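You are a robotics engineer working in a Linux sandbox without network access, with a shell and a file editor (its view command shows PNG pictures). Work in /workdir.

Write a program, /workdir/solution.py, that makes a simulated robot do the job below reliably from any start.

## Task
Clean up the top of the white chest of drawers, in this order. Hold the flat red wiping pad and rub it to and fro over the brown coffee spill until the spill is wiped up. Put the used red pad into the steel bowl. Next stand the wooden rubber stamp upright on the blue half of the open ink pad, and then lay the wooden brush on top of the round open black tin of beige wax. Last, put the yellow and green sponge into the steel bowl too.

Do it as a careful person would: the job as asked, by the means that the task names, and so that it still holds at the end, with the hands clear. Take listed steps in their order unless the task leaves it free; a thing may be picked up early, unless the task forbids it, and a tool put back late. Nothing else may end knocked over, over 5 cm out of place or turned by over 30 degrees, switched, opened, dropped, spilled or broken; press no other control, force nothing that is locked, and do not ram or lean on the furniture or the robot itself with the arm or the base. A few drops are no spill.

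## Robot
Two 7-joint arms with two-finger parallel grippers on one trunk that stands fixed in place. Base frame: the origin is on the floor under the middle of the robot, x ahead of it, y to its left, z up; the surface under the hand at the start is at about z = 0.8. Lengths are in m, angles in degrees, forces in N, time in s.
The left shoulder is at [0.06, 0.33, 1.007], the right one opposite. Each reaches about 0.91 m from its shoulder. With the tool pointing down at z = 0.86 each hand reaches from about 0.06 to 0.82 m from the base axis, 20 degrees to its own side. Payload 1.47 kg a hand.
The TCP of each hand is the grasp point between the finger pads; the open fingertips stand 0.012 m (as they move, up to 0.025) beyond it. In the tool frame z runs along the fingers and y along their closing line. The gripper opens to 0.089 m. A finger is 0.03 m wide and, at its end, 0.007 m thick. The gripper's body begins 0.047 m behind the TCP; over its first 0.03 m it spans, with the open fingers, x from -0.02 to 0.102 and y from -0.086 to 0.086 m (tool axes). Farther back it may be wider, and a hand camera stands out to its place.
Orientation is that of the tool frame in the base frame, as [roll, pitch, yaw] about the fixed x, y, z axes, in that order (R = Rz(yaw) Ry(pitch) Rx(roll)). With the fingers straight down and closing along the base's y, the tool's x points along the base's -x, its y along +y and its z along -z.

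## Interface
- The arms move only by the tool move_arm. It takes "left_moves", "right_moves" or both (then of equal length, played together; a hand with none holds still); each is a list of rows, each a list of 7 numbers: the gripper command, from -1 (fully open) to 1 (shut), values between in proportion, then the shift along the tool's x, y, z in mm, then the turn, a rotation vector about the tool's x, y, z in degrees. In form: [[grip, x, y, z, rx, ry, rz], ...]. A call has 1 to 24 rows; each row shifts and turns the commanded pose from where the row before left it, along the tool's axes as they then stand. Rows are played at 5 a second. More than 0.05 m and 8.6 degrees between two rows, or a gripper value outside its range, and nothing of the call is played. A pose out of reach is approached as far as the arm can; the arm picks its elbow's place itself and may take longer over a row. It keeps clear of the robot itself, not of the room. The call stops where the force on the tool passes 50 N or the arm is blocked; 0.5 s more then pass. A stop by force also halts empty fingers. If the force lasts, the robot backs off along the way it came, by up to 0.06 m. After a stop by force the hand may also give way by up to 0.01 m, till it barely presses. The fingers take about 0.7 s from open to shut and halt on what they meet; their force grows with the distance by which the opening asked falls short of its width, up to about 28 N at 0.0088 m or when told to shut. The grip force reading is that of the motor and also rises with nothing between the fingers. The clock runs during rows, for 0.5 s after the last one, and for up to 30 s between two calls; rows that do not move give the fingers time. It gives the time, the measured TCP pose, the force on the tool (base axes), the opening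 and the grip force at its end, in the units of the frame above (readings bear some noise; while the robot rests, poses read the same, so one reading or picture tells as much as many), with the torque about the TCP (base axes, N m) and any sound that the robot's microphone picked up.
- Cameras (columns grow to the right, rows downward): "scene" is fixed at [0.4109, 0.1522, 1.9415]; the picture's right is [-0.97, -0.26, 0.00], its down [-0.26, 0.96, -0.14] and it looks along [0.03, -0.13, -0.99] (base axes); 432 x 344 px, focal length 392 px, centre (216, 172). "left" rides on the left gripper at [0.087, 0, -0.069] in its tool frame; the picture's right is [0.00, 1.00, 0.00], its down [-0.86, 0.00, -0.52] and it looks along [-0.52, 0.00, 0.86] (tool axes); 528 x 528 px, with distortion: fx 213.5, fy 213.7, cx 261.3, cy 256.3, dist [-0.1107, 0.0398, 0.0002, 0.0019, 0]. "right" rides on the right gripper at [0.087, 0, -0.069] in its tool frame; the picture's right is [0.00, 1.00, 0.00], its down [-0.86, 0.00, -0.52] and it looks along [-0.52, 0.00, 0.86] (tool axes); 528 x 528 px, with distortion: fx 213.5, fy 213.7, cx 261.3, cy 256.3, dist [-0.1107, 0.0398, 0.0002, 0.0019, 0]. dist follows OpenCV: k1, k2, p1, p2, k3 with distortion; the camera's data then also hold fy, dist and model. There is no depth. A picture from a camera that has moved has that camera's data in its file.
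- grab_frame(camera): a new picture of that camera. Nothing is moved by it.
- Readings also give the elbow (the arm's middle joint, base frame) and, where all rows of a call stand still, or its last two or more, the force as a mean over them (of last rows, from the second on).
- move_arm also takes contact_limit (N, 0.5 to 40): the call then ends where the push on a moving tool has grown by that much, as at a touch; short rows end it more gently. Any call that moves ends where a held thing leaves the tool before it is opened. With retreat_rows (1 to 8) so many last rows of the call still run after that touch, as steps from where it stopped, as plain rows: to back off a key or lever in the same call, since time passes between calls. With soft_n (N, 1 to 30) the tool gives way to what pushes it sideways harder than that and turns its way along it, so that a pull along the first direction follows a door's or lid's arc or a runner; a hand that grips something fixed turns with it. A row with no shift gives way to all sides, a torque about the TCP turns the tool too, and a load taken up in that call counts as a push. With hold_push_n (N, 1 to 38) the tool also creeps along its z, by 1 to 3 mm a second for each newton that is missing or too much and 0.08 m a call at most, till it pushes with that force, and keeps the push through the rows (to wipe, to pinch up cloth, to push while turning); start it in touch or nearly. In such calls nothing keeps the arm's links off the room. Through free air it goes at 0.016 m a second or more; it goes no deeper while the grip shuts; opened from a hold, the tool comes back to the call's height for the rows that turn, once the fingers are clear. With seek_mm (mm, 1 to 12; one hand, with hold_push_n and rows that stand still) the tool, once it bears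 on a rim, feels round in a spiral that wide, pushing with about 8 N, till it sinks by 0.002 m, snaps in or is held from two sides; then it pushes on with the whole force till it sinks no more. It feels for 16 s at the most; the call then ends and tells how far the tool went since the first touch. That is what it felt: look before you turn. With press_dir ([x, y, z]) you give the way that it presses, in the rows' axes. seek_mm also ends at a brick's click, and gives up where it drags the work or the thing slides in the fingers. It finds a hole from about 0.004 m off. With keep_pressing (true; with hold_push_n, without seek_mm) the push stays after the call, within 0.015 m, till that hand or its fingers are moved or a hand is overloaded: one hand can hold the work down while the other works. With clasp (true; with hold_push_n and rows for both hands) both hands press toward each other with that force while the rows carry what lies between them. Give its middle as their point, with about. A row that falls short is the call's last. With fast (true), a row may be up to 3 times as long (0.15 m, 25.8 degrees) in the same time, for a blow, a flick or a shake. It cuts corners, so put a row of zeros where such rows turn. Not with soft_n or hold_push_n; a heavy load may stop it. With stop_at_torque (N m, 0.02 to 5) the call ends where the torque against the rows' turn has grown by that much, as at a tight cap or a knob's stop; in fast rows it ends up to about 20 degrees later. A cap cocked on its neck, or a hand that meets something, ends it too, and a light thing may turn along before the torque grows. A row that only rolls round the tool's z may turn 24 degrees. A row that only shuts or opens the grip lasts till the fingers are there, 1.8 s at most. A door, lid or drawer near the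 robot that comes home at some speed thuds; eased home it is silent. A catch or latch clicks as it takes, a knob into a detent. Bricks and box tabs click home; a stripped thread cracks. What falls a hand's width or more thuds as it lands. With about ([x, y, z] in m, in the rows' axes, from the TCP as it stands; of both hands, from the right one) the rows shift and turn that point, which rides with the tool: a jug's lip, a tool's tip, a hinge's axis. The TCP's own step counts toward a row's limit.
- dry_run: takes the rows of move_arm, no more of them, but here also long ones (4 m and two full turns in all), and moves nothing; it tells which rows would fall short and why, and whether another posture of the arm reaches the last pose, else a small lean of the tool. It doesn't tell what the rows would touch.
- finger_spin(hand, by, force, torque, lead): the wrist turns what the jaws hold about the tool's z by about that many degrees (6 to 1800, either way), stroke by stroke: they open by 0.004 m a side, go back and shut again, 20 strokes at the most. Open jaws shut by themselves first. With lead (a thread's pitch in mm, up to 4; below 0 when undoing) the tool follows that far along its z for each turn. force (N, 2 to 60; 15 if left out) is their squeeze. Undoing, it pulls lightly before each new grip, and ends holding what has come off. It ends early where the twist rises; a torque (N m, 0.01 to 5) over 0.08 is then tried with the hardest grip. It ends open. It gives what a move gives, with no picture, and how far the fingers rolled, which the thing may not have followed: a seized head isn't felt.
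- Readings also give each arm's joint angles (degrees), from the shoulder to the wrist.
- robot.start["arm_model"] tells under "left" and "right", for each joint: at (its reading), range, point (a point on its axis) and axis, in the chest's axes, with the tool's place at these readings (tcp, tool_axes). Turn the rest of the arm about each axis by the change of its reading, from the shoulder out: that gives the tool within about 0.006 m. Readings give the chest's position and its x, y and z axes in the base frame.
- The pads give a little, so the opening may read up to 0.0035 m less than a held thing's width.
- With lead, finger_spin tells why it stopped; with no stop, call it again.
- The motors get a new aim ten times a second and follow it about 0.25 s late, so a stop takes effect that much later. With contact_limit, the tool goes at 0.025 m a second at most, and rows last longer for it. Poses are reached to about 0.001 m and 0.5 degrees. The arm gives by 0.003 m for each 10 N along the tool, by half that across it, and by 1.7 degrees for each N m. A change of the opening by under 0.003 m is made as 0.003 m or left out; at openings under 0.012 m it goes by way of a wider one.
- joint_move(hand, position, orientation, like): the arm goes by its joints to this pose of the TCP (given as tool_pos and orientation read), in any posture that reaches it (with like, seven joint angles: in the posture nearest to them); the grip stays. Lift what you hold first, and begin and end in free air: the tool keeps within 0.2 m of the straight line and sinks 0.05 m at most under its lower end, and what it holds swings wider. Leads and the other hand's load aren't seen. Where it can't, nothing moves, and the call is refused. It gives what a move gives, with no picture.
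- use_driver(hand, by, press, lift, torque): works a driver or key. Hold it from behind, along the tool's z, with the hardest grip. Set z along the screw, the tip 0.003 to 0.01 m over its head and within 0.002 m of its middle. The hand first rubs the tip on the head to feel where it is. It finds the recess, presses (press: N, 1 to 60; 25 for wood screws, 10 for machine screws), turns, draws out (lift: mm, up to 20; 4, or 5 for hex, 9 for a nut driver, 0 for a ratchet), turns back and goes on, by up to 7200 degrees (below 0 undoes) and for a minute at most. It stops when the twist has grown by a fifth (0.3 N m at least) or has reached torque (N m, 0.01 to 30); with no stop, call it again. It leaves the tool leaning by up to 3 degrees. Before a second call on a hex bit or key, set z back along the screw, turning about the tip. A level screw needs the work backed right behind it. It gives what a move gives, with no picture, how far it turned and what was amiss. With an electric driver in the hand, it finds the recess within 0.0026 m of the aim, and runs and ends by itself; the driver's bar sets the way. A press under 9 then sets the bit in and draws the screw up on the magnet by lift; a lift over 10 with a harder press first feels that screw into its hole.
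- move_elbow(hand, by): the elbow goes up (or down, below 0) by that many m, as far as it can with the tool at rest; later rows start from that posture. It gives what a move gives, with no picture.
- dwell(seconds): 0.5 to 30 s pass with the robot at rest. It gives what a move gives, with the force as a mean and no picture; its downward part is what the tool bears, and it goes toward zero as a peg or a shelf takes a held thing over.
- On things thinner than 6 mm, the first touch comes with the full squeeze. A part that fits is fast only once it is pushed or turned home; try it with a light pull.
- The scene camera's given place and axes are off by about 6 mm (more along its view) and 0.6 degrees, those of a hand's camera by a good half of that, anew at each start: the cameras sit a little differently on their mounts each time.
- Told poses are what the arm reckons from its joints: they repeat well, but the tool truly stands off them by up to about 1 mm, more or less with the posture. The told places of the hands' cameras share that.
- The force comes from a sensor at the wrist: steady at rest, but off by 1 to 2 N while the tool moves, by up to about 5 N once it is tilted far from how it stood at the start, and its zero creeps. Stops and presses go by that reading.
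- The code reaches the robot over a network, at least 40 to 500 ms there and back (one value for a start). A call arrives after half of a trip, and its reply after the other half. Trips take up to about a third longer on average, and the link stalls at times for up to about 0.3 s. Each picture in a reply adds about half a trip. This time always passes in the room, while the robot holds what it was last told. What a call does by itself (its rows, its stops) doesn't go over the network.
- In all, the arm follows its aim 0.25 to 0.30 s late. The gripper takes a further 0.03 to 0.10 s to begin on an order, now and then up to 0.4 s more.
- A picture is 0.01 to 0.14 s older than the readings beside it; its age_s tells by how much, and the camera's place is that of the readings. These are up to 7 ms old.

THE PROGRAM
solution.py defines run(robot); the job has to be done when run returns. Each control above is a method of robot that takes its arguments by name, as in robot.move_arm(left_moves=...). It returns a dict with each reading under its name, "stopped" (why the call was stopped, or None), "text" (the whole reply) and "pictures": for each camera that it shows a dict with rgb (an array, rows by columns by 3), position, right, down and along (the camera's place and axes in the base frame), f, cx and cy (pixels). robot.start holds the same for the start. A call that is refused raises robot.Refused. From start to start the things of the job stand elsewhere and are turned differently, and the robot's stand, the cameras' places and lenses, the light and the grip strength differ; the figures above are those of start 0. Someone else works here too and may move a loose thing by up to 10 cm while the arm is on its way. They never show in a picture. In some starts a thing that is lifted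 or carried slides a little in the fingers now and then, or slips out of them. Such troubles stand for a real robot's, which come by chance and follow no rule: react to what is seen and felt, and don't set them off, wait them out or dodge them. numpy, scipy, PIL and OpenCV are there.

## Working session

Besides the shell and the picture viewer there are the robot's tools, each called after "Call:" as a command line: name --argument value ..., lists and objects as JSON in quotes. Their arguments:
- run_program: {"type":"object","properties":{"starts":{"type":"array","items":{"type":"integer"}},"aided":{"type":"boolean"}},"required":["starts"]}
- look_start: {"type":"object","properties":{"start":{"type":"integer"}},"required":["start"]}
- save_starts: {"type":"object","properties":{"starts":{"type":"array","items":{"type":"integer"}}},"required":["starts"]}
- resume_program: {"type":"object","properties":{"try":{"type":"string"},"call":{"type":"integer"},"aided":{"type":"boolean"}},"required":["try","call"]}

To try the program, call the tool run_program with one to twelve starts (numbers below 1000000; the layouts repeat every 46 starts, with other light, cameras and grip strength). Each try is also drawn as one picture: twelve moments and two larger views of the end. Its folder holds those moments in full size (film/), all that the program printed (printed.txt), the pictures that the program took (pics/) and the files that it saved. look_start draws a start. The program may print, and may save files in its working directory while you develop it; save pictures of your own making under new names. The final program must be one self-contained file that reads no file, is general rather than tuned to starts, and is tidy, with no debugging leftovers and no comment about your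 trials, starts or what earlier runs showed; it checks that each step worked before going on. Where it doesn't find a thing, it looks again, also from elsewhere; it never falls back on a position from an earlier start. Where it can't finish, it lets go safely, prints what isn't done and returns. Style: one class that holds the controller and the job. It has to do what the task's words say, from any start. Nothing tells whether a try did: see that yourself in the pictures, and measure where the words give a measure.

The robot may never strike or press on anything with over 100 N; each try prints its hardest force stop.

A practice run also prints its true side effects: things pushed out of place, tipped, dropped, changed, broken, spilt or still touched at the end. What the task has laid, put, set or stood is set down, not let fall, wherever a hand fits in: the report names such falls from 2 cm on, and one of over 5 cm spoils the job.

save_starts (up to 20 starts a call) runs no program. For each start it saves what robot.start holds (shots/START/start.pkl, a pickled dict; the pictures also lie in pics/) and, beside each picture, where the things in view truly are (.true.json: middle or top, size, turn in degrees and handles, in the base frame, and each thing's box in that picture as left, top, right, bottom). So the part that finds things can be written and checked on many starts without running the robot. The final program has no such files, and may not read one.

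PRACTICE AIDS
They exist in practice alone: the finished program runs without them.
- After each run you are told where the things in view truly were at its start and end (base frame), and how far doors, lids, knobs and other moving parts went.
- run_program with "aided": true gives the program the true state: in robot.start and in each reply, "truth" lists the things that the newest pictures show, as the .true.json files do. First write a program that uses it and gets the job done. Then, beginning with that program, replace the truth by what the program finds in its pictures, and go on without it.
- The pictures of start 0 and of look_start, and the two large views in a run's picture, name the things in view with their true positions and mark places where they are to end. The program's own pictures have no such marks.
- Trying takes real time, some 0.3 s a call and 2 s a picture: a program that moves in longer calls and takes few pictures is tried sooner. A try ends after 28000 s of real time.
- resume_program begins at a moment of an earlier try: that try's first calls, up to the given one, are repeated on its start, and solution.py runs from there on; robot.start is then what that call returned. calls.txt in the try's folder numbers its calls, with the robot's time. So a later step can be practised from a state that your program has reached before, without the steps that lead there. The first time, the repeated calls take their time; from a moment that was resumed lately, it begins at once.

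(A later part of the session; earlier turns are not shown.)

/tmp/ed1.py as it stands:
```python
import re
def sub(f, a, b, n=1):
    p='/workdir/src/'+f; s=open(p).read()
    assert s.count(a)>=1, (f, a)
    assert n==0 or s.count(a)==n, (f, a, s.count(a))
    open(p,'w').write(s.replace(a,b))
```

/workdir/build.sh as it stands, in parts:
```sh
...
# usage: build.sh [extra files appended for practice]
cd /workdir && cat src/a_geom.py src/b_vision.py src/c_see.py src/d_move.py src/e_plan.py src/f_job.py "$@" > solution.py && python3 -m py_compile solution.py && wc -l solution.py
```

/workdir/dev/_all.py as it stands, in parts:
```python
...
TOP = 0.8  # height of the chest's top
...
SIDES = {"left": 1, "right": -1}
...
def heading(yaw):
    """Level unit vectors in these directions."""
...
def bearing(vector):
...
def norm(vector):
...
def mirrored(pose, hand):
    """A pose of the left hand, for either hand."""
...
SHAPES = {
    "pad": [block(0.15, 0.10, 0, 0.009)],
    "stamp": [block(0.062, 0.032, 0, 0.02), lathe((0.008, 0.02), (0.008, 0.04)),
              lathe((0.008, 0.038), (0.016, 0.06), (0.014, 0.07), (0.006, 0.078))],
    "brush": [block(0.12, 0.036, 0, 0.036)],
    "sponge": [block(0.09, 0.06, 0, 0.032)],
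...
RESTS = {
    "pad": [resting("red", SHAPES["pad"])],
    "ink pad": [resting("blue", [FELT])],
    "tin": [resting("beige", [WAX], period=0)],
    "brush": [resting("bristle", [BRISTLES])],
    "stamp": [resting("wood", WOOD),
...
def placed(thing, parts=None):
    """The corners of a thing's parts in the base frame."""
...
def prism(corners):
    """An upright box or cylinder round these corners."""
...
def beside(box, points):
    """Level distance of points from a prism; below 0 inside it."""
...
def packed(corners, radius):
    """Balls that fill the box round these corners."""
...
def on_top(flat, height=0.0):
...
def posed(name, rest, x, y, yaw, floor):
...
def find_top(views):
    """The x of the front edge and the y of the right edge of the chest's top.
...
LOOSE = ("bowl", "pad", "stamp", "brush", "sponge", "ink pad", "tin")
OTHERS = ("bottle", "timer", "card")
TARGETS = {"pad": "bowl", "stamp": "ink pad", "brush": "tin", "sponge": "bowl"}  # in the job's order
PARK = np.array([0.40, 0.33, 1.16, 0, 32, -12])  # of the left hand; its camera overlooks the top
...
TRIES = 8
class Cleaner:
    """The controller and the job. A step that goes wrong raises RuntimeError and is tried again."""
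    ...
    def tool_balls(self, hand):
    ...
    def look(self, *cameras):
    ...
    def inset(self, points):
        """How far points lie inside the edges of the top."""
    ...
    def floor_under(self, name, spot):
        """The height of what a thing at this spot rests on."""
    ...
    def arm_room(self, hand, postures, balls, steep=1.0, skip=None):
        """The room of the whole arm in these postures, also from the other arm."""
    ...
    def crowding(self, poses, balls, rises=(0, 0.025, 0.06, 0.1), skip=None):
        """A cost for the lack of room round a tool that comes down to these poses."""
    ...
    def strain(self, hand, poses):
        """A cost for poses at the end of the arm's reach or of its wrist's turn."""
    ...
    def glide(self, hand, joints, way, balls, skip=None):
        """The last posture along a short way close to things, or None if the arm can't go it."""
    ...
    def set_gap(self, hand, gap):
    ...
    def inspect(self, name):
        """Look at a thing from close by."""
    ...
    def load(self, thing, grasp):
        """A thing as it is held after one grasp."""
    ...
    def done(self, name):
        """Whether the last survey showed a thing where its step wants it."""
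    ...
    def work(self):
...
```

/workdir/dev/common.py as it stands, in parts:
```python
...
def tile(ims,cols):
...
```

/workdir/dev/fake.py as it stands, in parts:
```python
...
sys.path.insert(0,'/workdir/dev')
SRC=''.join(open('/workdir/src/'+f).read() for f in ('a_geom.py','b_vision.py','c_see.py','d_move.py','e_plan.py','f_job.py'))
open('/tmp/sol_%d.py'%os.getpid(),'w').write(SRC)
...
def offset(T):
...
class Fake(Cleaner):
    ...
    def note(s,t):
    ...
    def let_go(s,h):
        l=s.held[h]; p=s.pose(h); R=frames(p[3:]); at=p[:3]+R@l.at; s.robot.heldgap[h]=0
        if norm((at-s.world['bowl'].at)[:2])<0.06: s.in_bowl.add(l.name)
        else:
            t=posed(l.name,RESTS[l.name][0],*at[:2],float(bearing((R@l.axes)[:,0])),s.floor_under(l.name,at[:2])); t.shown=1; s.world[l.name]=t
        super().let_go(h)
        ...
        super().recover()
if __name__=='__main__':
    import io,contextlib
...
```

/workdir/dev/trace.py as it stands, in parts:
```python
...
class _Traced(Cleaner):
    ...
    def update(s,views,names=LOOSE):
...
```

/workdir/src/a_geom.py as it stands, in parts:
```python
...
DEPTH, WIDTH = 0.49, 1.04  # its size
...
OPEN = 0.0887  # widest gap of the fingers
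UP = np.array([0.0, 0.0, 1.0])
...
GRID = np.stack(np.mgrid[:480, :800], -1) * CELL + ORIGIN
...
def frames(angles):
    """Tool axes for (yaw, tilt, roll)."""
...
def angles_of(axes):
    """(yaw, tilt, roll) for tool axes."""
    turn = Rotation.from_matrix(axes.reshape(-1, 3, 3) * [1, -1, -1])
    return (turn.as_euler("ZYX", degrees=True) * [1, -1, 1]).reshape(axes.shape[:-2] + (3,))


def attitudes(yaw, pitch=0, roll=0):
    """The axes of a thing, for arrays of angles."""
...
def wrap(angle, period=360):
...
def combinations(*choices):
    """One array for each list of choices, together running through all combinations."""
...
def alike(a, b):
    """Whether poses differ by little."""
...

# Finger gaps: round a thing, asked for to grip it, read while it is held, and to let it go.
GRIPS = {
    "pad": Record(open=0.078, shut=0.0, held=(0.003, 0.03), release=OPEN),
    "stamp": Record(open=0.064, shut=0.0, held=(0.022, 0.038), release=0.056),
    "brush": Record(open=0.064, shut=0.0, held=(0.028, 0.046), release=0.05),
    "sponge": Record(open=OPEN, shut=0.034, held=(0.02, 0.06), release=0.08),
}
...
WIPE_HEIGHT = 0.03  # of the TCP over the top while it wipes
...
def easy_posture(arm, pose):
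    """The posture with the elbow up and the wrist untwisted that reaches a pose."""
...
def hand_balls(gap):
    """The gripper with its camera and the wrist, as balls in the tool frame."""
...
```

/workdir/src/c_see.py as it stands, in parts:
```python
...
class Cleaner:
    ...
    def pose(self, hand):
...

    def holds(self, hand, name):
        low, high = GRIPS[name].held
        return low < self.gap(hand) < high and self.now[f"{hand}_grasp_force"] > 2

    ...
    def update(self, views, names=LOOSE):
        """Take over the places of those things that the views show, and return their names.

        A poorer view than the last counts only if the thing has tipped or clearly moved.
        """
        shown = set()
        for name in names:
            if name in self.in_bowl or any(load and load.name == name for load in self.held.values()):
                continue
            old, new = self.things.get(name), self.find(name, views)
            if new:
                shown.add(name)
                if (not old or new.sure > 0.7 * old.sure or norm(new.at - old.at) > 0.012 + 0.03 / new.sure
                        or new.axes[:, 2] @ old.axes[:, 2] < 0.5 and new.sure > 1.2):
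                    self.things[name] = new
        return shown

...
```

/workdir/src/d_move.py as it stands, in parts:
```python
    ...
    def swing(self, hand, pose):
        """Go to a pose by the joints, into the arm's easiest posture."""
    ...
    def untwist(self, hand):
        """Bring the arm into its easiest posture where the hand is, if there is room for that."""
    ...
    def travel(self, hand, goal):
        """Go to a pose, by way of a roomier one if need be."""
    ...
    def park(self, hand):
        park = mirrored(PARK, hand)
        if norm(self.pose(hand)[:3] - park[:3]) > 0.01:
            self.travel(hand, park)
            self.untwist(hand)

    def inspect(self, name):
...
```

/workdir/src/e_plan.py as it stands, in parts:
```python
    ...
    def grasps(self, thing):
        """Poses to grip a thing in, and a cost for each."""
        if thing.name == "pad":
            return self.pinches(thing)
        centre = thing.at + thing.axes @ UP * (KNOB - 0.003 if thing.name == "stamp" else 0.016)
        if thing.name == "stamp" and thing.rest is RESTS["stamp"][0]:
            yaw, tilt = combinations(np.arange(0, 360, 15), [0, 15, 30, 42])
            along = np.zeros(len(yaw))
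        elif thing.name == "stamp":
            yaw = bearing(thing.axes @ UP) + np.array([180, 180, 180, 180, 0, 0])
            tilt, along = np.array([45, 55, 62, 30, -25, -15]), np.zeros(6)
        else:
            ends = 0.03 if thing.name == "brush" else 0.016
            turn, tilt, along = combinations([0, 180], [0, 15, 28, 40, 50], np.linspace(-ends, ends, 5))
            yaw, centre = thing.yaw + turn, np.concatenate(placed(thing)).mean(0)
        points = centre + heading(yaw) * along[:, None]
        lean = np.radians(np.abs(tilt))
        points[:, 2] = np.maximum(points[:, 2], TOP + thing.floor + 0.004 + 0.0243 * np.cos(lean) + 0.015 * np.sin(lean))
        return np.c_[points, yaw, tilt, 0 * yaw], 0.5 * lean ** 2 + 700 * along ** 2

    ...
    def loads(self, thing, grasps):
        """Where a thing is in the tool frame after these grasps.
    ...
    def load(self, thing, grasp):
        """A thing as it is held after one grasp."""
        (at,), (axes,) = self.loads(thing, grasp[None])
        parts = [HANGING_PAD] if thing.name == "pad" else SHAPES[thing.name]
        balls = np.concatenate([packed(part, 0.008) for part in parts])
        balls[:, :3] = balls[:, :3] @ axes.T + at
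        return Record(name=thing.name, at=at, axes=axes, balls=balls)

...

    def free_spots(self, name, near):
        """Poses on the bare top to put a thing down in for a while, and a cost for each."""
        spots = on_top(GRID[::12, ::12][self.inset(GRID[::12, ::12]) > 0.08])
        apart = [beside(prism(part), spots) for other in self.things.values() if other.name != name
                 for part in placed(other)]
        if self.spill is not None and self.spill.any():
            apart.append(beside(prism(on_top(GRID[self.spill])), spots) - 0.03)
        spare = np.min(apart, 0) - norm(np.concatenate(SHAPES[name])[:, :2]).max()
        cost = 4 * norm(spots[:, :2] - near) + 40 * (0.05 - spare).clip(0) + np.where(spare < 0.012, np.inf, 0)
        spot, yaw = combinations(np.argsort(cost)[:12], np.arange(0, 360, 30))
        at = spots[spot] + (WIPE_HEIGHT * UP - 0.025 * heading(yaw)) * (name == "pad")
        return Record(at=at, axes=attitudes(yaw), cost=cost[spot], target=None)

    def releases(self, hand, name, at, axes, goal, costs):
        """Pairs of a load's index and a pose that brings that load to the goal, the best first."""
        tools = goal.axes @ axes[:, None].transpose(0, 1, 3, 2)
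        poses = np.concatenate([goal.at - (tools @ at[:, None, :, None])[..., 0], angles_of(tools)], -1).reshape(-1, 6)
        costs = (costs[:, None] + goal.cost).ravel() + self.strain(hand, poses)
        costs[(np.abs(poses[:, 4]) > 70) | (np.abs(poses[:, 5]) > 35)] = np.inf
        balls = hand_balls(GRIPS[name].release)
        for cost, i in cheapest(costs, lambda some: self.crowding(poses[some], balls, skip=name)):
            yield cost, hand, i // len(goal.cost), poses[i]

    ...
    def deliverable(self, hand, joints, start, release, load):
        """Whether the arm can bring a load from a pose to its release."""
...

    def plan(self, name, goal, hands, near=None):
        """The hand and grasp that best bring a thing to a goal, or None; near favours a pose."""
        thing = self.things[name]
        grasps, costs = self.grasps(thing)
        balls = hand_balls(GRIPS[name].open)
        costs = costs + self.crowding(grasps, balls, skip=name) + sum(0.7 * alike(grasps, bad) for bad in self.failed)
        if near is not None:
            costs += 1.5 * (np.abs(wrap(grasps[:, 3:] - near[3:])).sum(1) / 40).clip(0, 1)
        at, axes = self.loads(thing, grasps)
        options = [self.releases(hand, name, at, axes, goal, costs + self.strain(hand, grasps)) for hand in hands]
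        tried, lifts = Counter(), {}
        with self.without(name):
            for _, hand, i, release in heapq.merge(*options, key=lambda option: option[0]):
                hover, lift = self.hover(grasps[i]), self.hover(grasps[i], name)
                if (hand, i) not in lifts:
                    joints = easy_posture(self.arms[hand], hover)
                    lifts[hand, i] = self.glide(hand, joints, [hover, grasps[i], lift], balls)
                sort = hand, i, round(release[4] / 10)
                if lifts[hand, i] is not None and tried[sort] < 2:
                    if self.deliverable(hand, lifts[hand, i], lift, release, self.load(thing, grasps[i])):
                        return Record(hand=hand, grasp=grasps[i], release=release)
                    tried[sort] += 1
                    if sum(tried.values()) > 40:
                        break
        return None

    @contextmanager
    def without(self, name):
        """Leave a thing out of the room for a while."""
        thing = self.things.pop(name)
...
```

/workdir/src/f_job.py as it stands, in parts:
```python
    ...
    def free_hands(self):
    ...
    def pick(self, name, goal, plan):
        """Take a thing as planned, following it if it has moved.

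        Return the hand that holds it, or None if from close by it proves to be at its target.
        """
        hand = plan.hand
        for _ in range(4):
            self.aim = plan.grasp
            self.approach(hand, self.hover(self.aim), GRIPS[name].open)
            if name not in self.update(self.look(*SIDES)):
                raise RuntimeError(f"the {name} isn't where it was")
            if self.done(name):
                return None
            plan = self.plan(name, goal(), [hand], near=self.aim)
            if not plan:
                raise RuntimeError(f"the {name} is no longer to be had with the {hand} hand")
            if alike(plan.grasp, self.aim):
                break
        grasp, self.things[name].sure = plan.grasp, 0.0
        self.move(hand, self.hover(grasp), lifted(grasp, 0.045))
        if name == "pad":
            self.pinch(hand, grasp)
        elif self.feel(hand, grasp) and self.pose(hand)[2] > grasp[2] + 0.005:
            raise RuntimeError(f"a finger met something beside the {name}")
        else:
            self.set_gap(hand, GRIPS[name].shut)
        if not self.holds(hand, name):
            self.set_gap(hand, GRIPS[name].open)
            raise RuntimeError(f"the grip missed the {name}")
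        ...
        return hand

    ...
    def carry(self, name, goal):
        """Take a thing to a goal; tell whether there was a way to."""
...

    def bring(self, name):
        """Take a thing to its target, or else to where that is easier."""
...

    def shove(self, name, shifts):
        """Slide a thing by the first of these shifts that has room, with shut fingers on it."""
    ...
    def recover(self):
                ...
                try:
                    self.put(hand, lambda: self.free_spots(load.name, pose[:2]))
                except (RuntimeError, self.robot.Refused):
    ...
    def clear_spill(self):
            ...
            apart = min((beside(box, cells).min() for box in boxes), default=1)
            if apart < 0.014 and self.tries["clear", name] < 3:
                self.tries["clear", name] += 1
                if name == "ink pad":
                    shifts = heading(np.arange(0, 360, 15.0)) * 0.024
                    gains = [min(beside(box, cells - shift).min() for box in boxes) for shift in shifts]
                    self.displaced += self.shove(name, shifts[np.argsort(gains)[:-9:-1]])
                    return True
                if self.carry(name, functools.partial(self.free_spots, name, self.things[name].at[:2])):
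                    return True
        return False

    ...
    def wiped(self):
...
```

```bash
cd /workdir; cat > dev/mc.py <<'EOF'
import sys
A=sys.argv[1:]; sys.argv=sys.argv[:1]
exec(open('/workdir/dev/fake.py').read().split("if __name__")[0])
import io,contextlib
# usage: mc.py MODE first last [v]; MODE: stamp | brush | sponge (dropped on the way) | move (one thing moved by up to 10 cm)
def body(t): return np.concatenate([packed(p,0.004) for p in SHAPES[t.name]])[:,:3]@t.axes.T+t.at
def free(c,t):
    b=body(t)
    if c.inset(b.mean(0))<0.03 or b[:,0].max()>c.front+0.505: return False
    for n,o in c.world.items():
        if n in (t.name,'card'): continue
        for p in placed(o):
            box=prism(p)
            if n=='bowl': box.radius=0.085
            if box.bottom<b[:,2].max() and beside(box,b).min()<0.005: return False
    return True
def setup(mode,seed):
    rng=np.random.default_rng(seed); d,T=load(seed%46); c=Fake(d,T,'v' in A); W=c.world
    off=offset(T); c.front,c.right=0.34+off[0],-0.40+off[1]; order=list(TARGETS)
    if mode=='move':
        while True:
            n=rng.choice(LOOSE); t=W[n]; new=posed(n,t.rest,*(t.at[:2]+rng.uniform(0.04,0.1)*heading(rng.uniform(0,360))[:2]),t.yaw+rng.uniform(-20,20),0.0)
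            if free(c,new) and c.inset(body(new)).min()>-0.005 and (n not in('bowl','tin','pad') or norm(new.at[:2]-off-[0.51,0.05])>0.15): break
        W[n]=new; c.note(f'{n}@{new.at[:2].round(2)}'); return c
    for n in order[:order.index(mode)]:
        if n=='pad': del W[n]; c.in_bowl.add(n)
        else:
            g=W[TARGETS[n]]; W[n]=posed(n,RESTS[n][0],*g.at[:2],g.yaw if n=='stamp' else 90+rng.uniform(-60,60),0.014 if n=='stamp' else 0.018)
    a,b=W[mode].at[:2],W[TARGETS[mode]].at[:2]
    while True:
        rest=RESTS[mode][rng.choice([1,1,1,1,3,0]) if mode=='stamp' else 0]
        new=posed(mode,rest,*(a+(b-a)*rng.uniform()+rng.normal(0,0.05,2)),rng.uniform(-180,180),0.0)
        if free(c,new): break
    W[mode]=new; c.note(f'rest{[r is rest for r in RESTS[mode]].index(True)}@{new.at[:2].round(2)} up{bearing(new.axes[:,2]) if mode=="stamp" else new.yaw:.0f}')
    for n in order[order.index(mode)+1:]: c.tries[n]=TRIES
    return c
if __name__=='__main__':
    mode=A[0]; seeds=range(int(A[1]),int(A[2])) if A[2].isdigit() and int(A[2])>int(A[1]) else [int(A[1])]
    good=0; kinds=Counter()
    for seed in seeds:
        c=setup(mode,seed); o=io.StringIO(); t0=time.time()
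        with contextlib.redirect_stdout(sys.stdout if 'v' in A else o): c.work()
        ok=all(c.done(n) for n in TARGETS) if mode=='move' else c.done(mode); good+=ok
        steps=len([n for n in c.notes[1:] if not n.startswith('stroke')]); kinds[steps if ok else 'fail']+=1
        if not ok or 'all' in A or any('TROUBLE' in n for n in c.notes):
            notes=[n for i,n in enumerate(c.notes) if n not in c.notes[:i] and not (mode=='move' and n.startswith('stroke'))]
            print(seed,'ok' if ok else 'FAIL',f'{time.time()-t0:.0f}s',' | '.join(notes)[-260:] if mode!='move' else notes[0]+' '+' | '.join(notes[1:])[-200:],flush=True)
    print(mode,good,'of',len(seeds),dict(kinds))
EOF
python3 - <<'EOF'
s=open('/workdir/dev/fake.py').read()
s=s.replace("""            t=posed(l.name,RESTS[l.name][0],*at[:2],float(bearing((R@l.axes)[:,0])),s.floor_under(l.name,at[:2])); t.shown=1; s.world[l.name]=t""",
"""            rest=max(RESTS[l.name],key=lambda r:r.tip[2]@(R@l.axes)[2]-r.doubt)
            t=posed(l.name,rest,*at[:2],float(bearing((R@l.axes@rest.tip.T)[:,0])),s.floor_under(l.name,at[:2])); t.shown=1; s.world[l.name]=t""")
open('/workdir/dev/fake.py','w').write(s)
EOF
cat > dev/mc2.sh <<'EOF'
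#!/bin/sh
# usage: mc2.sh MODE first count
h=$(( $2 + $3 / 2 )); e=$(( $2 + $3 ))
python3 /workdir/dev/mc.py $1 $2 $h $4 > /tmp/o0 2>&1 &
python3 /workdir/dev/mc.py $1 $h $e $4 > /tmp/o1 2>&1
wait; cat /tmp/o0 /tmp/o1
EOF
chmod +x dev/mc2.sh; time dev/mc2.sh stamp 0 92 | cut -c1-200
```

```text
4 FAIL 2s rest3@[0.57 0.21] up39 | TROUBLE no way to get at the stamp
8 FAIL 2s rest1@[0.53 0.2 ] up160 | TROUBLE no way to get at the stamp
16 FAIL 2s rest1@[0.54 0.09] up-46 | TROUBLE no way to get at the stamp
29 FAIL 2s rest1@[ 0.66 -0.  ] up98 | TROUBLE no way to get at the stamp
30 FAIL 2s rest1@[0.39 0.02] up12 | TROUBLE no way to get at the stamp
32 FAIL 2s rest1@[0.69 0.18] up29 | TROUBLE no way to get at the stamp
39 FAIL 2s rest1@[0.71 0.19] up69 | TROUBLE no way to get at the stamp
stamp 39 of 46 {1: 38, 'fail': 7, 3: 1}
56 FAIL 2s rest1@[0.63 0.21] up-74 | TROUBLE no way to get at the stamp
77 FAIL 2s rest1@[0.71 0.06] up-155 | TROUBLE no way to get at the stamp
82 FAIL 2s rest3@[0.61 0.06] up-33 | TROUBLE no way to get at the stamp
84 FAIL 2s rest1@[0.44 0.17] up-5 | TROUBLE no way to get at the stamp
88 FAIL 2s rest1@[0.48 0.16] up-32 | TROUBLE no way to get at the stamp
stamp 41 of 46 {1: 40, 'fail': 5, 2: 1}
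real	1m3.640s
user	2m2.530s
sys	0m2.628s
```

```bash
cd /workdir; python3 - <<'EOF'
exec(open('/tmp/ed1.py').read())
sub('a_geom.py','''# Finger gaps: round a thing, asked for to grip it, read while it is held, and to let it go.''','''# Finger gaps: round a thing (also a tighter one), asked for to grip it, read while it is held, and to let it go.''')
sub('a_geom.py','open=0.078,','open=[0.078],')
sub('a_geom.py','"stamp": Record(open=0.064,','"stamp": Record(open=[0.064, 0.048],')
sub('a_geom.py','"brush": Record(open=0.064,','"brush": Record(open=[0.064, 0.052],')
sub('a_geom.py','"sponge": Record(open=OPEN,','"sponge": Record(open=[OPEN, 0.077],')
sub('e_plan.py','''            yaw = bearing(thing.axes @ UP) + np.array([180, 180, 180, 180, 0, 0])
            tilt, along = np.array([45, 55, 62, 30, -25, -15]), np.zeros(6)
''','''            turn, tilt = combinations([0, 180], [-45, -35, -25, -12, 0, 15, 30, 38, 45, 55, 62])
            yaw, along = bearing(thing.axes @ UP) + turn, np.zeros(len(turn))
''')
sub('e_plan.py','''        return Record(name=thing.name, at=at, axes=axes, balls=balls)''','''        return Record(name=thing.name, rest=thing.rest, at=at, axes=axes, balls=balls)''')
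s=open('/workdir/src/e_plan.py').read()
a=s.index('    def free_spots(self'); b=s.index('    def releases(self')
s=s[:a]+'''    def free_spots(self, thing, near):
        """Poses on the bare top to put a thing down in for a while, and a cost for each.

        A stamp that lies and can't be stood up may be laid down again with its knob toward the robot.
        """
        name = thing.name
        spots = on_top(GRID[::12, ::12][self.inset(GRID[::12, ::12]) > 0.08])
        apart = [beside(prism(part), spots) for other in self.things.values() if other.name != name
                 for part in placed(other)]
        if self.spill is not None and self.spill.any():
            apart.append(beside(prism(on_top(GRID[self.spill])), spots) - 0.03)
        spare = np.min(apart, 0) - norm(np.concatenate(SHAPES[name])[:, :2]).max()
        costs = 4 * norm(spots[:, :2] - near) + 40 * (0.05 - spare).clip(0) + np.where(spare < 0.012, np.inf, 0)
        spot, yaw = combinations(np.argsort(costs)[:12], np.arange(0, 360, 30))
        at, axes, cost = spots[spot], attitudes(yaw), costs[spot]
        if name == "pad":
            at += WIPE_HEIGHT * UP - 0.025 * heading(yaw)
        elif name == "stamp" and thing.rest.lift:
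            lying = axes @ thing.rest.tip
            at = np.r_[at, at + thing.rest.lift * UP - 0.04 * heading(bearing(lying[..., 2]))]
            axes, cost = np.r_[axes, lying], np.r_[cost, cost + np.where(lying[:, 0, 2] < -0.6, 3, np.inf)]
        return Record(at=at, axes=axes, cost=cost, target=None)

'''+s[b:]
a=s.index('    def plan(self'); b=s.index('    @contextmanager')
s=s[:a]+'''    def plan(self, name, goal, hands, near=None):
        """The hand, grasp and finger gap that best bring a thing to a goal, or None; near favours a pose."""
        thing, gaps = self.things[name], GRIPS[name].open
        poses, costs = self.grasps(thing)
        costs = costs + sum(0.7 * alike(poses, bad) for bad in self.failed)
        if near is not None:
            costs += 1.5 * (np.abs(wrap(poses[:, 3:] - near[3:])).sum(1) / 40).clip(0, 1)
        costs = np.concatenate([costs + self.crowding(poses, hand_balls(gap), skip=name) + 60 * (gaps[0] - gap)
                                for gap in gaps])
        grasps, gaps = np.tile(poses, (len(gaps), 1)), np.repeat(gaps, len(poses))
        at, axes = self.loads(thing, grasps)
        options = [self.releases(hand, name, at, axes, goal, costs + self.strain(hand, grasps)) for hand in hands]
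        tried, lifts = Counter(), {}
        with self.without(name):
            for _, hand, i, release in heapq.merge(*options, key=lambda option: option[0]):
                hover, lift = self.hover(grasps[i]), self.hover(grasps[i], name)
                if (hand, i) not in lifts:
                    joints = easy_posture(self.arms[hand], hover)
                    lifts[hand, i] = self.glide(hand, joints, [hover, grasps[i], lift], hand_balls(gaps[i]))
                sort = hand, i % len(poses), round(release[4] / 10)
                if lifts[hand, i] is not None and tried[sort] < 2:
                    if self.deliverable(hand, lifts[hand, i], lift, release, self.load(thing, grasps[i])):
                        return Record(hand=hand, grasp=grasps[i], gap=float(gaps[i]), release=release)
                    tried[sort] += 1
                    if sum(tried.values()) > 40:
                        break
        return None

'''+s[b:]
open('/workdir/src/e_plan.py','w').write(s)
sub('f_job.py','''self.hover(self.aim), GRIPS[name].open)''','''self.hover(self.aim), plan.gap)''')
sub('f_job.py','''        grasp, self.things[name].sure = plan.grasp, 0.0
''','''        grasp, self.gaps[hand], self.things[name].sure = plan.grasp, plan.gap, 0.0
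''')
sub('f_job.py','''            self.set_gap(hand, GRIPS[name].open)''','''            self.set_gap(hand, plan.gap)''')
s=open('/workdir/src/f_job.py').read()
a=s.index('    def bring(self'); b=s.index('    def shove(self')
s=s[:a]+'''    def set_aside(self, name, near):
        """Put a thing down on a free spot; tell whether there was a way to."""
        return self.carry(name, lambda: self.free_spots(self.things.get(name) or self.load_of(name), near))

    def load_of(self, name):
        return next((load for load in self.held.values() if load and load.name == name), None)

    def make_room(self, name, roomy):
        """Set aside a thing of a later step that keeps the hands from this one; tell whether there was one."""
        for other in list(TARGETS)[list(TARGETS).index(name) + 1:]:
            if other in self.things:
                with self.without(other):
                    freed = self.plan(name, self.free_spots(self.things[name], roomy), self.free_hands())
                if freed and self.set_aside(other, roomy):
                    return True
        return False

    def bring(self, name):
        """Take a thing to its target, or else make that easier."""
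        target, roomy = functools.partial(self.goal, name), np.array([self.front + 0.17, 0.0])
        if self.carry(name, target):
            return
        self.inspect(name)
        if not (self.done(name) or self.carry(name, target) or self.set_aside(name, roomy) or self.make_room(name, roomy)):
            length, turn = combinations([0.08, 0.06, 0.04], np.arange(-70, 71, 10))
            shifts = length[:, None] * heading(180 + turn)
            self.shove(name, shifts[np.argsort(shifts[:, 0])])

'''+s[b:]
open('/workdir/src/f_job.py','w').write(s)
sub('f_job.py','''lambda: self.free_spots(load.name, pose[:2])''','''lambda: self.free_spots(load, pose[:2])''')
sub('f_job.py','''                if self.carry(name, functools.partial(self.free_spots, name, self.things[name].at[:2])):''','''                if self.set_aside(name, self.things[name].at[:2]):''')
sub('c_see.py','''if name in self.in_bowl or any(load and load.name == name for load in self.held.values()):''','''if name in self.in_bowl or self.load_of(name):''')
sub('f_job.py','''    def load_of(self, name):
        return next((load for load in self.held.values() if load and load.name == name), None)

''','')
sub('c_see.py','''    def holds(self, hand, name):''','''    def load_of(self, name):
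        return next((load for load in self.held.values() if load and load.name == name), None)

    def holds(self, hand, name):''')
EOF
time dev/mc2.sh stamp 0 138 | cut -c1-260
```

```text
heapq.py:375: UserWarning: Gimbal lock detected. Setting third angle to zero since it is not possible to uniquely determine all angles.
  value = next()
8 FAIL 6s rest1@[0.53 0.2 ] up160 | TROUBLE no way to get at the stamp
16 FAIL 3s rest1@[0.54 0.09] up-46 | TROUBLE no way to get at the stamp
stamp 67 of 69 {1: 62, 3: 1, 'fail': 2, 2: 4}
heapq.py:375: UserWarning: Gimbal lock detected. Setting third angle to zero since it is not possible to uniquely determine all angles.
  value = next()
88 FAIL 4s rest1@[0.48 0.16] up-32 | TROUBLE no way to get at the stamp
121 FAIL 4s rest1@[ 0.7  -0.03] up-56 | TROUBLE no way to get at the stamp
stamp 67 of 69 {1: 54, 2: 10, 'fail': 2, 3: 3}
real	2m4.808s
user	3m44.230s
sys	0m4.156s
```

```bash
cd /workdir; python3 - <<'EOF'
exec(open('/tmp/ed1.py').read())
sub('a_geom.py','''    turn = Rotation.from_matrix(axes.reshape(-1, 3, 3) * [1, -1, -1])
    return (turn.as_euler("ZYX", degrees=True) * [1, -1, 1]).reshape(axes.shape[:-2] + (3,))
''','''    x, y, z = np.moveaxis(axes[..., 2, :], -1, 0)
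    return np.stack([bearing(axes[..., 0]), np.degrees(np.arcsin(x.clip(-1, 1))), np.degrees(np.arctan2(-y, -z))], -1)
''')
EOF
cat > /tmp/lay2.py <<'EOF'
import sys
B=sys.argv[1:]; sys.argv=sys.argv[:1]
exec(open('/workdir/dev/mc.py').read().split("if __name__=='__main__':\n    mode")[0])
a=np.random.uniform(-80,80,(5,3))*[2,1,1]; assert np.allclose(angles_of(frames(a)),a) and np.allclose(angles_of(frames(a[0])),a[0])
ims=[]
for seed in map(int,B[1:]):
    c=setup(B[0],seed); W=c.world; im=np.full((350,760,3),255,np.uint8)
    def px(p): return np.stack([(0.68-p[...,1])*650,(c.front+0.52-p[...,0])*650],-1).astype(np.int32)
    f,r=c.front,c.right
    cv2.polylines(im,[px(np.array([[f,r],[f+DEPTH,r],[f+DEPTH,r+WIDTH],[f,r+WIDTH]]))],True,(0,0,0),1)
    for n,t in W.items():
        for p in placed(t): cv2.polylines(im,[cv2.convexHull(px(p))],True,(200,0,0),1)
        cv2.putText(im,n[:3],tuple(map(int,px(t.at))),0,0.4,(0,0,200),1)
    cv2.putText(im,f'{seed} front {f:.3f} {c.notes[0]}',(5,345),0,0.5,(0,0,0),1)
    ims.append(im)
if len(ims)%2: ims.append(np.full_like(ims[0],255))
cv2.imwrite('/workdir/view/m.png',np.vstack([np.hstack(ims[i:i+2]) for i in range(0,len(ims),2)])[...,::-1])
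EOF
python3 /tmp/lay2.py stamp 8 16 88 121
```

```text
(no output)
```

View /workdir/view/m.png

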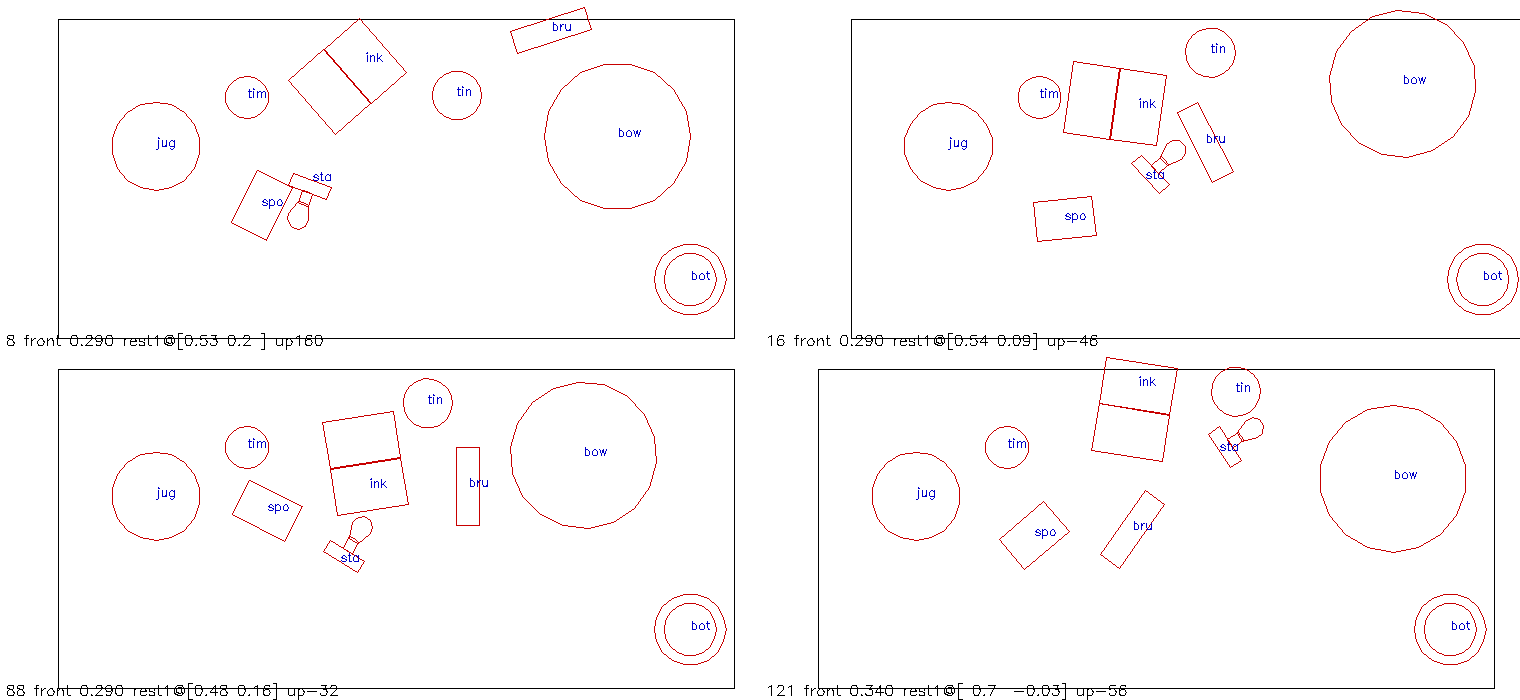

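```bash
cd /workdir; time dev/mc2.sh brush 0 92 | cut -c1-260; time dev/mc2.sh sponge 0 92 | cut -c1-260
```

```text
brush 46 of 46 {1: 44, 4: 1, 3: 1}
73 ok 7s rest0@[ 0.63 -0.18] up-119 | brush r g[-119  28  -0] r[ 76 27 -12] | TROUBLE no clear way for the right hand | brush r g[61 0 0] r[110 -0 -11]
brush 46 of 46 {1: 44, 2: 1, 5: 1}
5 ok 9s rest0@[ 0.67 -0.22] up-161 | SHOVE sponge [-0.08  0.  ] | sponge r g[19 40 0] r[-0 10 -0] | TROUBLE no way to set the sponge down | sponge r g[ 0 15 0] r[15 0 0]
sponge 46 of 46 {2: 6, 1: 37, 4: 3}
sponge 46 of 46 {2: 3, 1: 42, 3: 1}
real	1m19.234s
user	2m30.632s
sys	0m4.238s

real	1m32.268s
user	2m46.020s
sys	0m4.650s
```

```bash
cd /workdir; time dev/mc2.sh move 0 92 | cut -c1-260
```

```text
1 ok 25s brush@[0.59 0.04] -0] | pad r g[-60  0  4] r[ 0 12 -0] | pad r g[60 0 -4] r[-0 12 0] | stamp l g[270  0  0] r[17 0 -0] | SHOVE brush [-0.08  0.  ] | brush l g[-13 28 -0] r[-60 28 -0] | sponge r g[101 40  0] r[ 0 25 -0]
move 46 of 46 {5: 14, 13: 1, 4: 28, 6: 1, 7: 2}
91 ok 14s ink pad@[0.5  0.07] e pad can't get at the spill | pad r g[ 0 0 -4] r[-0 0 -0] | stamp r g[75 0 0] r[32 0 -0] | brush l g[-130  28  -0] r[-60 28  0] | sponge l g[337 50  0] r[-60 50 -0] | sponge r g[330 15  0] r[-0 0 -0]
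move 46 of 46 {5: 14, 4: 28, 7: 1, 6: 2, 16: 1}
real	5m26.485s
user	10m29.873s
sys	0m10.718s
```

```bash
cd /workdir; python3 - <<'EOF'
exec(open('/tmp/ed1.py').read())
sub('f_job.py','''            if apart < 0.014 and self.tries["clear", name] < 3:''','''            if apart < 0.014 * (1 + self.tries["wipe"]) and self.tries["clear", name] < 4:''')
s=open('/workdir/dev/mc.py').read()
s=s.replace("ok=all(c.done(n) for n in TARGETS) if","ok=c.wiped() and all(c.done(n) for n in TARGETS) if")
open('/workdir/dev/mc.py','w').write(s)
EOF
python3 dev/mc.py move 1 0 v 2>&1 | grep -v "^  " | cut -c1-160 | head -30;  python3 dev/mc.py move 91 0 v 2>&1 | grep -v "^  " | cut -c1-160 | head -30; python3 /tmp/lay2.py move 1 91
```

```text
Traceback (most recent call last):
RuntimeError: some of the spill is left
Traceback (most recent call last):
RuntimeError: some of the spill is left
Traceback (most recent call last):
RuntimeError: some of the spill is left
Traceback (most recent call last):
RuntimeError: some of the spill is left
brush@[0.59 0.04]
pad r g[15 0 -4] r[-0 12 -0]
stroke -105 0.04 0.79
stroke -105 0.03 0.08
stroke -105 0.03 0.02
stroke -105 0.03 0.00
stroke -105 0.03 0.00
stroke -105 0.03 0.00
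stroke -105 0.03 0.00
stroke -105 0.03 0.00
Trouble: some of the spill is left
TROUBLE some of the spill is left
pad r g[-60  0  4] r[-0 12 -0]
stroke 75 0.03 0.00
stroke 75 0.03 0.00
stroke 75 0.03 0.00
stroke 75 0.03 0.00
stroke 75 0.03 0.00
stroke 75 0.03 0.00
stroke 75 0.03 0.00
stroke 75 0.03 0.00
Trouble: some of the spill is left
Traceback (most recent call last):
RuntimeError: no way to get at the ink pad
Traceback (most recent call last):
RuntimeError: no way to get at the ink pad
Traceback (most recent call last):
RuntimeError: no way to get at the ink pad
Traceback (most recent call last):
RuntimeError: no way to get at the ink pad
Traceback (most recent call last):
RuntimeError: the pad can't get at the spill
Traceback (most recent call last):
RuntimeError: the pad can't get at the spill
Traceback (most recent call last):
RuntimeError: the pad can't get at the spill
Traceback (most recent call last):
RuntimeError: the pad can't get at the spill
Traceback (most recent call last):
RuntimeError: no clear way for the left hand
Traceback (most recent call last):
RuntimeError: no clear way for the left hand
Traceback (most recent call last):
RuntimeError: no clear way for the left hand
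Traceback (most recent call last):
RuntimeError: no clear way for the left hand
Traceback (most recent call last):
RuntimeError: no clear way for the left hand
Traceback (most recent call last):
RuntimeError: no clear way for the left hand
Traceback (most recent call last):
RuntimeError: no clear way for the left hand
```

View /workdir/view/m.png

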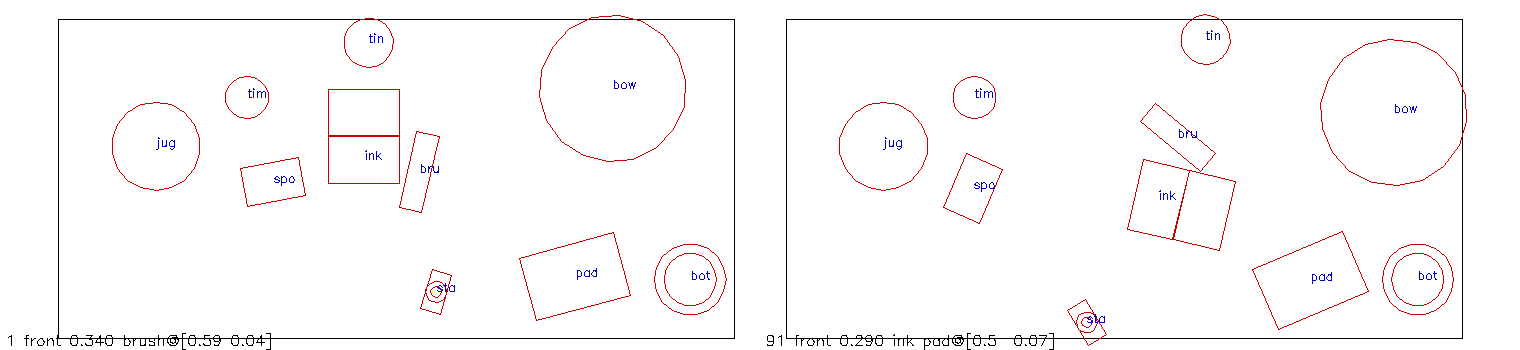

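```bash
cd /workdir; python3 dev/mc.py move 91 0 v 2>&1 | grep -A14 Traceback | tail -32 | grep File | cut -c1-160; python3 dev/mc.py move 1 0 v 2>/dev/null | grep -v "^stroke\|Trouble" | cut -c1-160 | head -20;
```

```text
  File "/tmp/sol_6649.py", line 1605, in work
  File "/tmp/sol_6649.py", line 1573, in advance
  File "/tmp/sol_6649.py", line 783, in survey
  File "/tmp/sol_6649.py", line 1012, in park
  File "/tmp/sol_6649.py", line 992, in travel
  File "/tmp/sol_6649.py", line 1605, in work
  File "/tmp/sol_6649.py", line 1573, in advance
  File "/tmp/sol_6649.py", line 783, in survey
  File "/tmp/sol_6649.py", line 1012, in park
  File "/tmp/sol_6649.py", line 992, in travel
brush@[0.59 0.04]
pad r g[15 0 -4] r[-0 12 -0]
TROUBLE some of the spill is left
pad r g[-60  0  4] r[-0 12 -0]
TROUBLE some of the spill is left
stamp l g[315  0  0] r[-28  0 -0]
pad r g[60 0 -4] r[-0 12 -0]
TROUBLE some of the spill is left
pad r g[30 0 -4] r[-0 12 0]
TROUBLE some of the spill is left
pad r g[30 0 -4] r[-0 12 0]
stamp l g[285  0  0] r[15 0 -0]
SHOVE brush [-0.08  0.  ]
brush l g[-13 28 -0] r[-60 28 -0]
sponge r g[101 40  0] r[ 0 25 -0]
Not done: the spill isn't wiped up
1 FAIL 26s brush@[0.59 0.04] 0 -0] | pad r g[60 0 -4] r[-0 12 -0] | pad r g[30 0 -4] r[-0 12 0] | stamp l g[285  0  0] r[15 0 -0] | SHOVE brush [-0.08  0.  ] | 
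move 0 of 1 {'fail': 1}
```

```bash
cd /workdir; cat > /tmp/p2.py <<'EOF'
import sys
sys.argv=sys.argv[:1]
exec(open('/workdir/dev/mc.py').read().split("if __name__=='__main__':\n    mode")[0])
c=setup('move',91)
with contextlib.redirect_stdout(io.StringIO()): c.work()
print([n for i,n in enumerate(c.notes) if n not in c.notes[:i]])
for h in SIDES:
    print(h,c.pose(h),np.degrees(c.joints(h)).round(),c.arm_room(h,c.joints(h)[None],c.tool_balls(h)))
print({n:t.at[:2] for n,t in c.things.items()})
EOF
python3 /tmp/p2.py
```

```text
['ink pad@[0.5  0.07]', 'TROUBLE no way to get at the ink pad', 'pad r g[23 0 -4] r[-0 0 -0]', 'stroke -15 0.06 0.23', "TROUBLE the pad can't get at the spill", 'pad r g[ 0 0 -4] r[-0 0 -0]', 'stamp r g[75 0 0] r[32 0 -0]', 'brush l g[-130  28  -0] r[-60 28  0]', 'sponge l g[337 50  0] r[-0 50 -0]', 'TROUBLE no clear way for the left hand']
left [ 0.46  0.05  1.   -0.   50.   -0.  ] [168. -34. -94. 124.  89. -75. -63.] [0.088]
right [ 0.4  -0.33  1.16 -0.   32.   12.  ] [  2. -50.  -7. 137.  10.  62. -10.] [0.09]
{'tin': array([ 0.749, -0.006]), 'bowl': array([ 0.637, -0.295]), 'bottle': array([ 0.38 , -0.332]), 'timer': array([0.66, 0.35]), 'jug': array([0.585, 0.49 ]), 'ink pad': array([0.503, 0.067]), 'pad': array([ 0.436, -0.135]), 'stamp': array([0.503, 0.067]), 'brush': array([ 0.735, -0.006]), 'sponge': array([0.388, 0.2  ])}
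```

```bash
cd /workdir; python3 - <<'EOF'
exec(open('/tmp/ed1.py').read())
sub('d_move.py','''        park = mirrored(PARK, hand)
        if norm(self.pose(hand)[:3] - park[:3]) > 0.01:
            self.travel(hand, park)
            self.untwist(hand)
''','''        """Take the hand to where it overlooks the top; from high up, by the joints if no other way leads there."""
        park = mirrored(PARK, hand)
        if norm(self.pose(hand)[:3] - park[:3]) > 0.01:
            try:
                self.travel(hand, park)
            except RuntimeError:
                if self.pose(hand)[2] < TOP + 0.18:
                    raise
                self.swing(hand, park)
            self.untwist(hand)
''')
sub('f_job.py','''                if name == "ink pad":
                    shifts = heading(np.arange(0, 360, 15.0)) * 0.024
                    gains = [min(beside(box, cells - shift).min() for box in boxes) for shift in shifts]
                    self.displaced += self.shove(name, shifts[np.argsort(gains)[:-9:-1]])
                    return True
                if self.set_aside(name, self.things[name].at[:2]):
                    return True
''','''                if name == "ink pad" or not self.set_aside(name, self.things[name].at[:2]):
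                    shifts = heading(np.arange(0, 360, 15.0)) * (0.024 if name == "ink pad" else 0.05)
                    gains = [min(beside(box, cells - shift).min() for box in boxes) for shift in shifts]
                    shift = self.shove(name, shifts[np.argsort(gains)[:-12:-1]])
                    self.displaced += shift * (name == "ink pad")
                return True
''')
EOF
python3 dev/mc.py move 1 0 all | cut -c1-300;  python3 dev/mc.py move 91 0 all | cut -c1-300; ./build.sh dev/trace.py; grep -n "grab_frame\|joint_move" runs/026_start19/calls.txt | sed -n 14,24p | cut -c1-100
```

```text
1 ok 6s brush@[0.59 0.04] SHOVE brush [0.05 0.  ] | pad r g[15 0 -4] r[-0 12 -0] | stamp l g[270  0  0] r[17 0 -0] | brush l g[-13 28 -0] r[-56 27 12] | sponge r g[101 40  0] r[ 0 25 -0]
move 1 of 1 {5: 1}
91 FAIL 26s ink pad@[0.5  0.07] pad r g[60 0 4] r[-0 0 -0] | pad r g[-30  0 -4] r[-0 0 -0] | stamp r g[75 0 0] r[32 0 -0] | brush l g[-130  28  -0] r[-60 28  0] | sponge l g[337 50  0] r[-30 50 -0] | sponge r g[150  0  0] r[-0 15 0]
move 0 of 1 {'fail': 1}
1699 solution.py
43:43 81.9 s grab_frame
45:45 87.7 s grab_frame
46:46 87.9 s grab_frame
55:55 103.3 s grab_frame
56:56 103.5 s grab_frame
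58:58 107.1 s grab_frame
59:59 107.3 s grab_frame
61:61 110.9 s grab_frame
62:62 111.1 s grab_frame
64:64 114.8 s grab_frame
65:65 115.0 s grab_frame
```

```bash
cd /workdir; ls dev runs/024_start17; cat build.sh; cat dev/padonly.py; head -c 600 runs/024_start17/printed.txt
```

```text
dev:
_all.py
c1.py
c2.py
c3.py
c4.py
common.py
e1.py
e2.py
e3.py
e4.py
e5.py
e6.py
e7.py
e8.py
e9.py
fake.py
k2.py
kin.py
lg.sh
mc.py
mc2.sh
mont.py
p1.py
p2.py
p3.py
p4.py
padonly.py
q1.py
q2.py
rep.py
t1.py
t2.py
t3.py
t4.py
trace.py
v.py
w.py
xlib.py

runs/024_start17:
calls.txt
film
film.png
pics
printed.txt
solution.py
#!/bin/sh
# usage: build.sh [extra files appended for practice]
cd /workdir && cat src/a_geom.py src/b_vision.py src/c_see.py src/d_move.py src/e_plan.py src/f_job.py "$@" > solution.py && python3 -m py_compile solution.py && wc -l solution.py

TARGETS.pop("stamp"); TARGETS.pop("brush")
(7, 57) 0.0061 [0.3 0.7 2.3] ((11, 25), [(-10, 20), (-15, 22), (46, 14), (54, 12)])
(-5, 59) 0.0296 [-0.1  0.2  0.5] ((9, 52), [(56, 11), (-28, 91), (-24, 105), (55, 18)])
(-18, 61) 0.0597 [-0.1  0.   0. ] ((1, 58), [(-45, 96), (-47, 105), (49, 12), (52, 11)])
(-30, 63) 0.0884 [-0.2  0.   0. ] ((-17, 59), [(-76, 70), (-79, 103), (45, 35), (41, 11)])
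(-31, 82) 0.0884 [-0.2  0.  -0.1] ((-24, 69), [(-78, 91), (-78, 118), (28, 31), (24, 10)])
(-32, 103) 0.0884 [-0.2  0.1  0. ] ((-37, 77), [(-77, 115), (-80, 137), (-4, 24), (-3, 8)])
(-33, 123) 0.0884 [-0.3 -0.1  0. ] ((-38, 63), [(-89, 83), (-100,
```

```bash
cd /workdir; cat > dev/resume.py <<'EOF'


# practice only: begin in the middle of a try, with the spill taken as wiped
_orig_begin=Cleaner.begin
def _begin(s):
    for hand in SIDES:
        s.gaps[hand]=s.gap(hand)
    views=s.look(*SIDES)
    s.front,s.right=find_top(views); s.top=s.inset(GRID)>0
    s.update(views,LOOSE[:1]+OTHERS+LOOSE[2:]+("jug",))
    s.spill=np.zeros(GRID.shape[:2],bool); s.left_in_bowl.add("pad")
Cleaner.begin=_begin
_am=arm_model
def arm_model(start,hand):
    return _am(start if "arm_model" in start else pickle.load(open("/workdir/shots/0/start.pkl","rb")),hand)
EOF
./build.sh dev/trace.py dev/resume.py
```

```text
1714 solution.py
```

Call:
resume_program --try "026_start19" --call 56 --aided true

```text
start 19: the program ran to its end; ended at 221 s after 71 calls; force stops 0; side effects: none; picture: runs/027_start19/film.png
truly, at the start (base frame, m): scouring pad middle [0.362, -0.146, 0.805], turned 7.0 degrees; steel bowl middle [0.676, -0.247, 0.848], turned -149.0 degrees; rubber stamp middle [0.572, 0.069, 0.839], turned -20.0 degrees; ink pad middle [0.682, 0.253, 0.807], turned -161.0 degrees; pale wax brush middle [0.454, -0.042, 0.818], turned 86.0 degrees; open tin of shoe wax middle [0.74, -0.011, 0.809], turned -164.0 degrees; sponge middle [0.528, 0.28, 0.816]; proofer spray trigger middle [0.38, -0.301, 0.98], turned to -0.0 degrees (shut 0.0, open 20.0); proofer spray middle [0.38, -0.332, 0.912], turned -90.0 degrees; top right supply chest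 drawer middle [0.471, -0.137, 0.68], slid to 0.0 (shut 0.0, open 0.393)
truly, at the end (base frame, m): scouring pad middle [0.686, -0.257, 0.832]; steel bowl middle [0.676, -0.247, 0.848], turned -149.0 degrees; rubber stamp middle [0.675, 0.256, 0.853], turned 169.0 degrees; ink pad middle [0.682, 0.253, 0.807], turned -161.0 degrees; pale wax brush middle [0.737, -0.011, 0.836], turned 30.0 degrees; open tin of shoe wax middle [0.74, -0.011, 0.809], turned -164.0 degrees; sponge middle [0.662, -0.234, 0.838], turned 178.0 degrees; proofer spray trigger middle [0.38, -0.301, 0.98], turned to -0.0 degrees (shut 0.0, open 20.0); proofer spray middle [0.38, -0.332, 0.912], turned -90.0 degrees; job card middle [0.38, 0.35, 0.801], turned -85.0 degrees; measuring jug middle [0.585, 0.49, 0.872], turned 0.0 degrees; dial middle [0.66, 0.35, 0.848], turned to 0.0 degrees (shut 0.0, open 355.0); navy shoelace middle [0.423, 0.527, 0.802]; kitchen timer middle [0.66, 0.35, 0.817], turned -90.0 degrees
truly, parts that move: proofer spray trigger turns from 0 (shut) to 20 (open) degrees: -0 at the start, -0 to -0 on the way, -0 at the end; top right supply chest drawer slides from 0 (shut) to 393 (open) mm: 0 at the start, 0 to 0 on the way, 0 at the end; dial turns from 0 (shut) to 355 (open) degrees: 0 at the start, 0 to 0 on the way, 0 at the end; second right supply chest drawer slides from 0 (shut) to 393 (open) mm: 0 at the start, 0 to 0 on the way, 0 at the end; ink pad lid turns from 0 (shut) to 180 (open) degrees: 180 at the start, 180 to 180 on the way, 180 at the end; top left supply chest drawer slides from 0 (shut) to 393 (open) mm: 0 at the start, 0 to 0 on the way, 0 at the end; hot tap turns from 0 (shut) to 85 (open) degrees: 0 at the start, 0 to 0 on the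 way, 0 at the end
solution.py:1671: RuntimeWarning: Mean of empty slice.
  super().begin(); s.tap.log('top',round(s.front,3),round(s.right,3),'spill',None if s.spill is None else (s.spill.sum()*4,GRID[s.spill].mean(0)))
  ret = um.true_divide(
All done.
```

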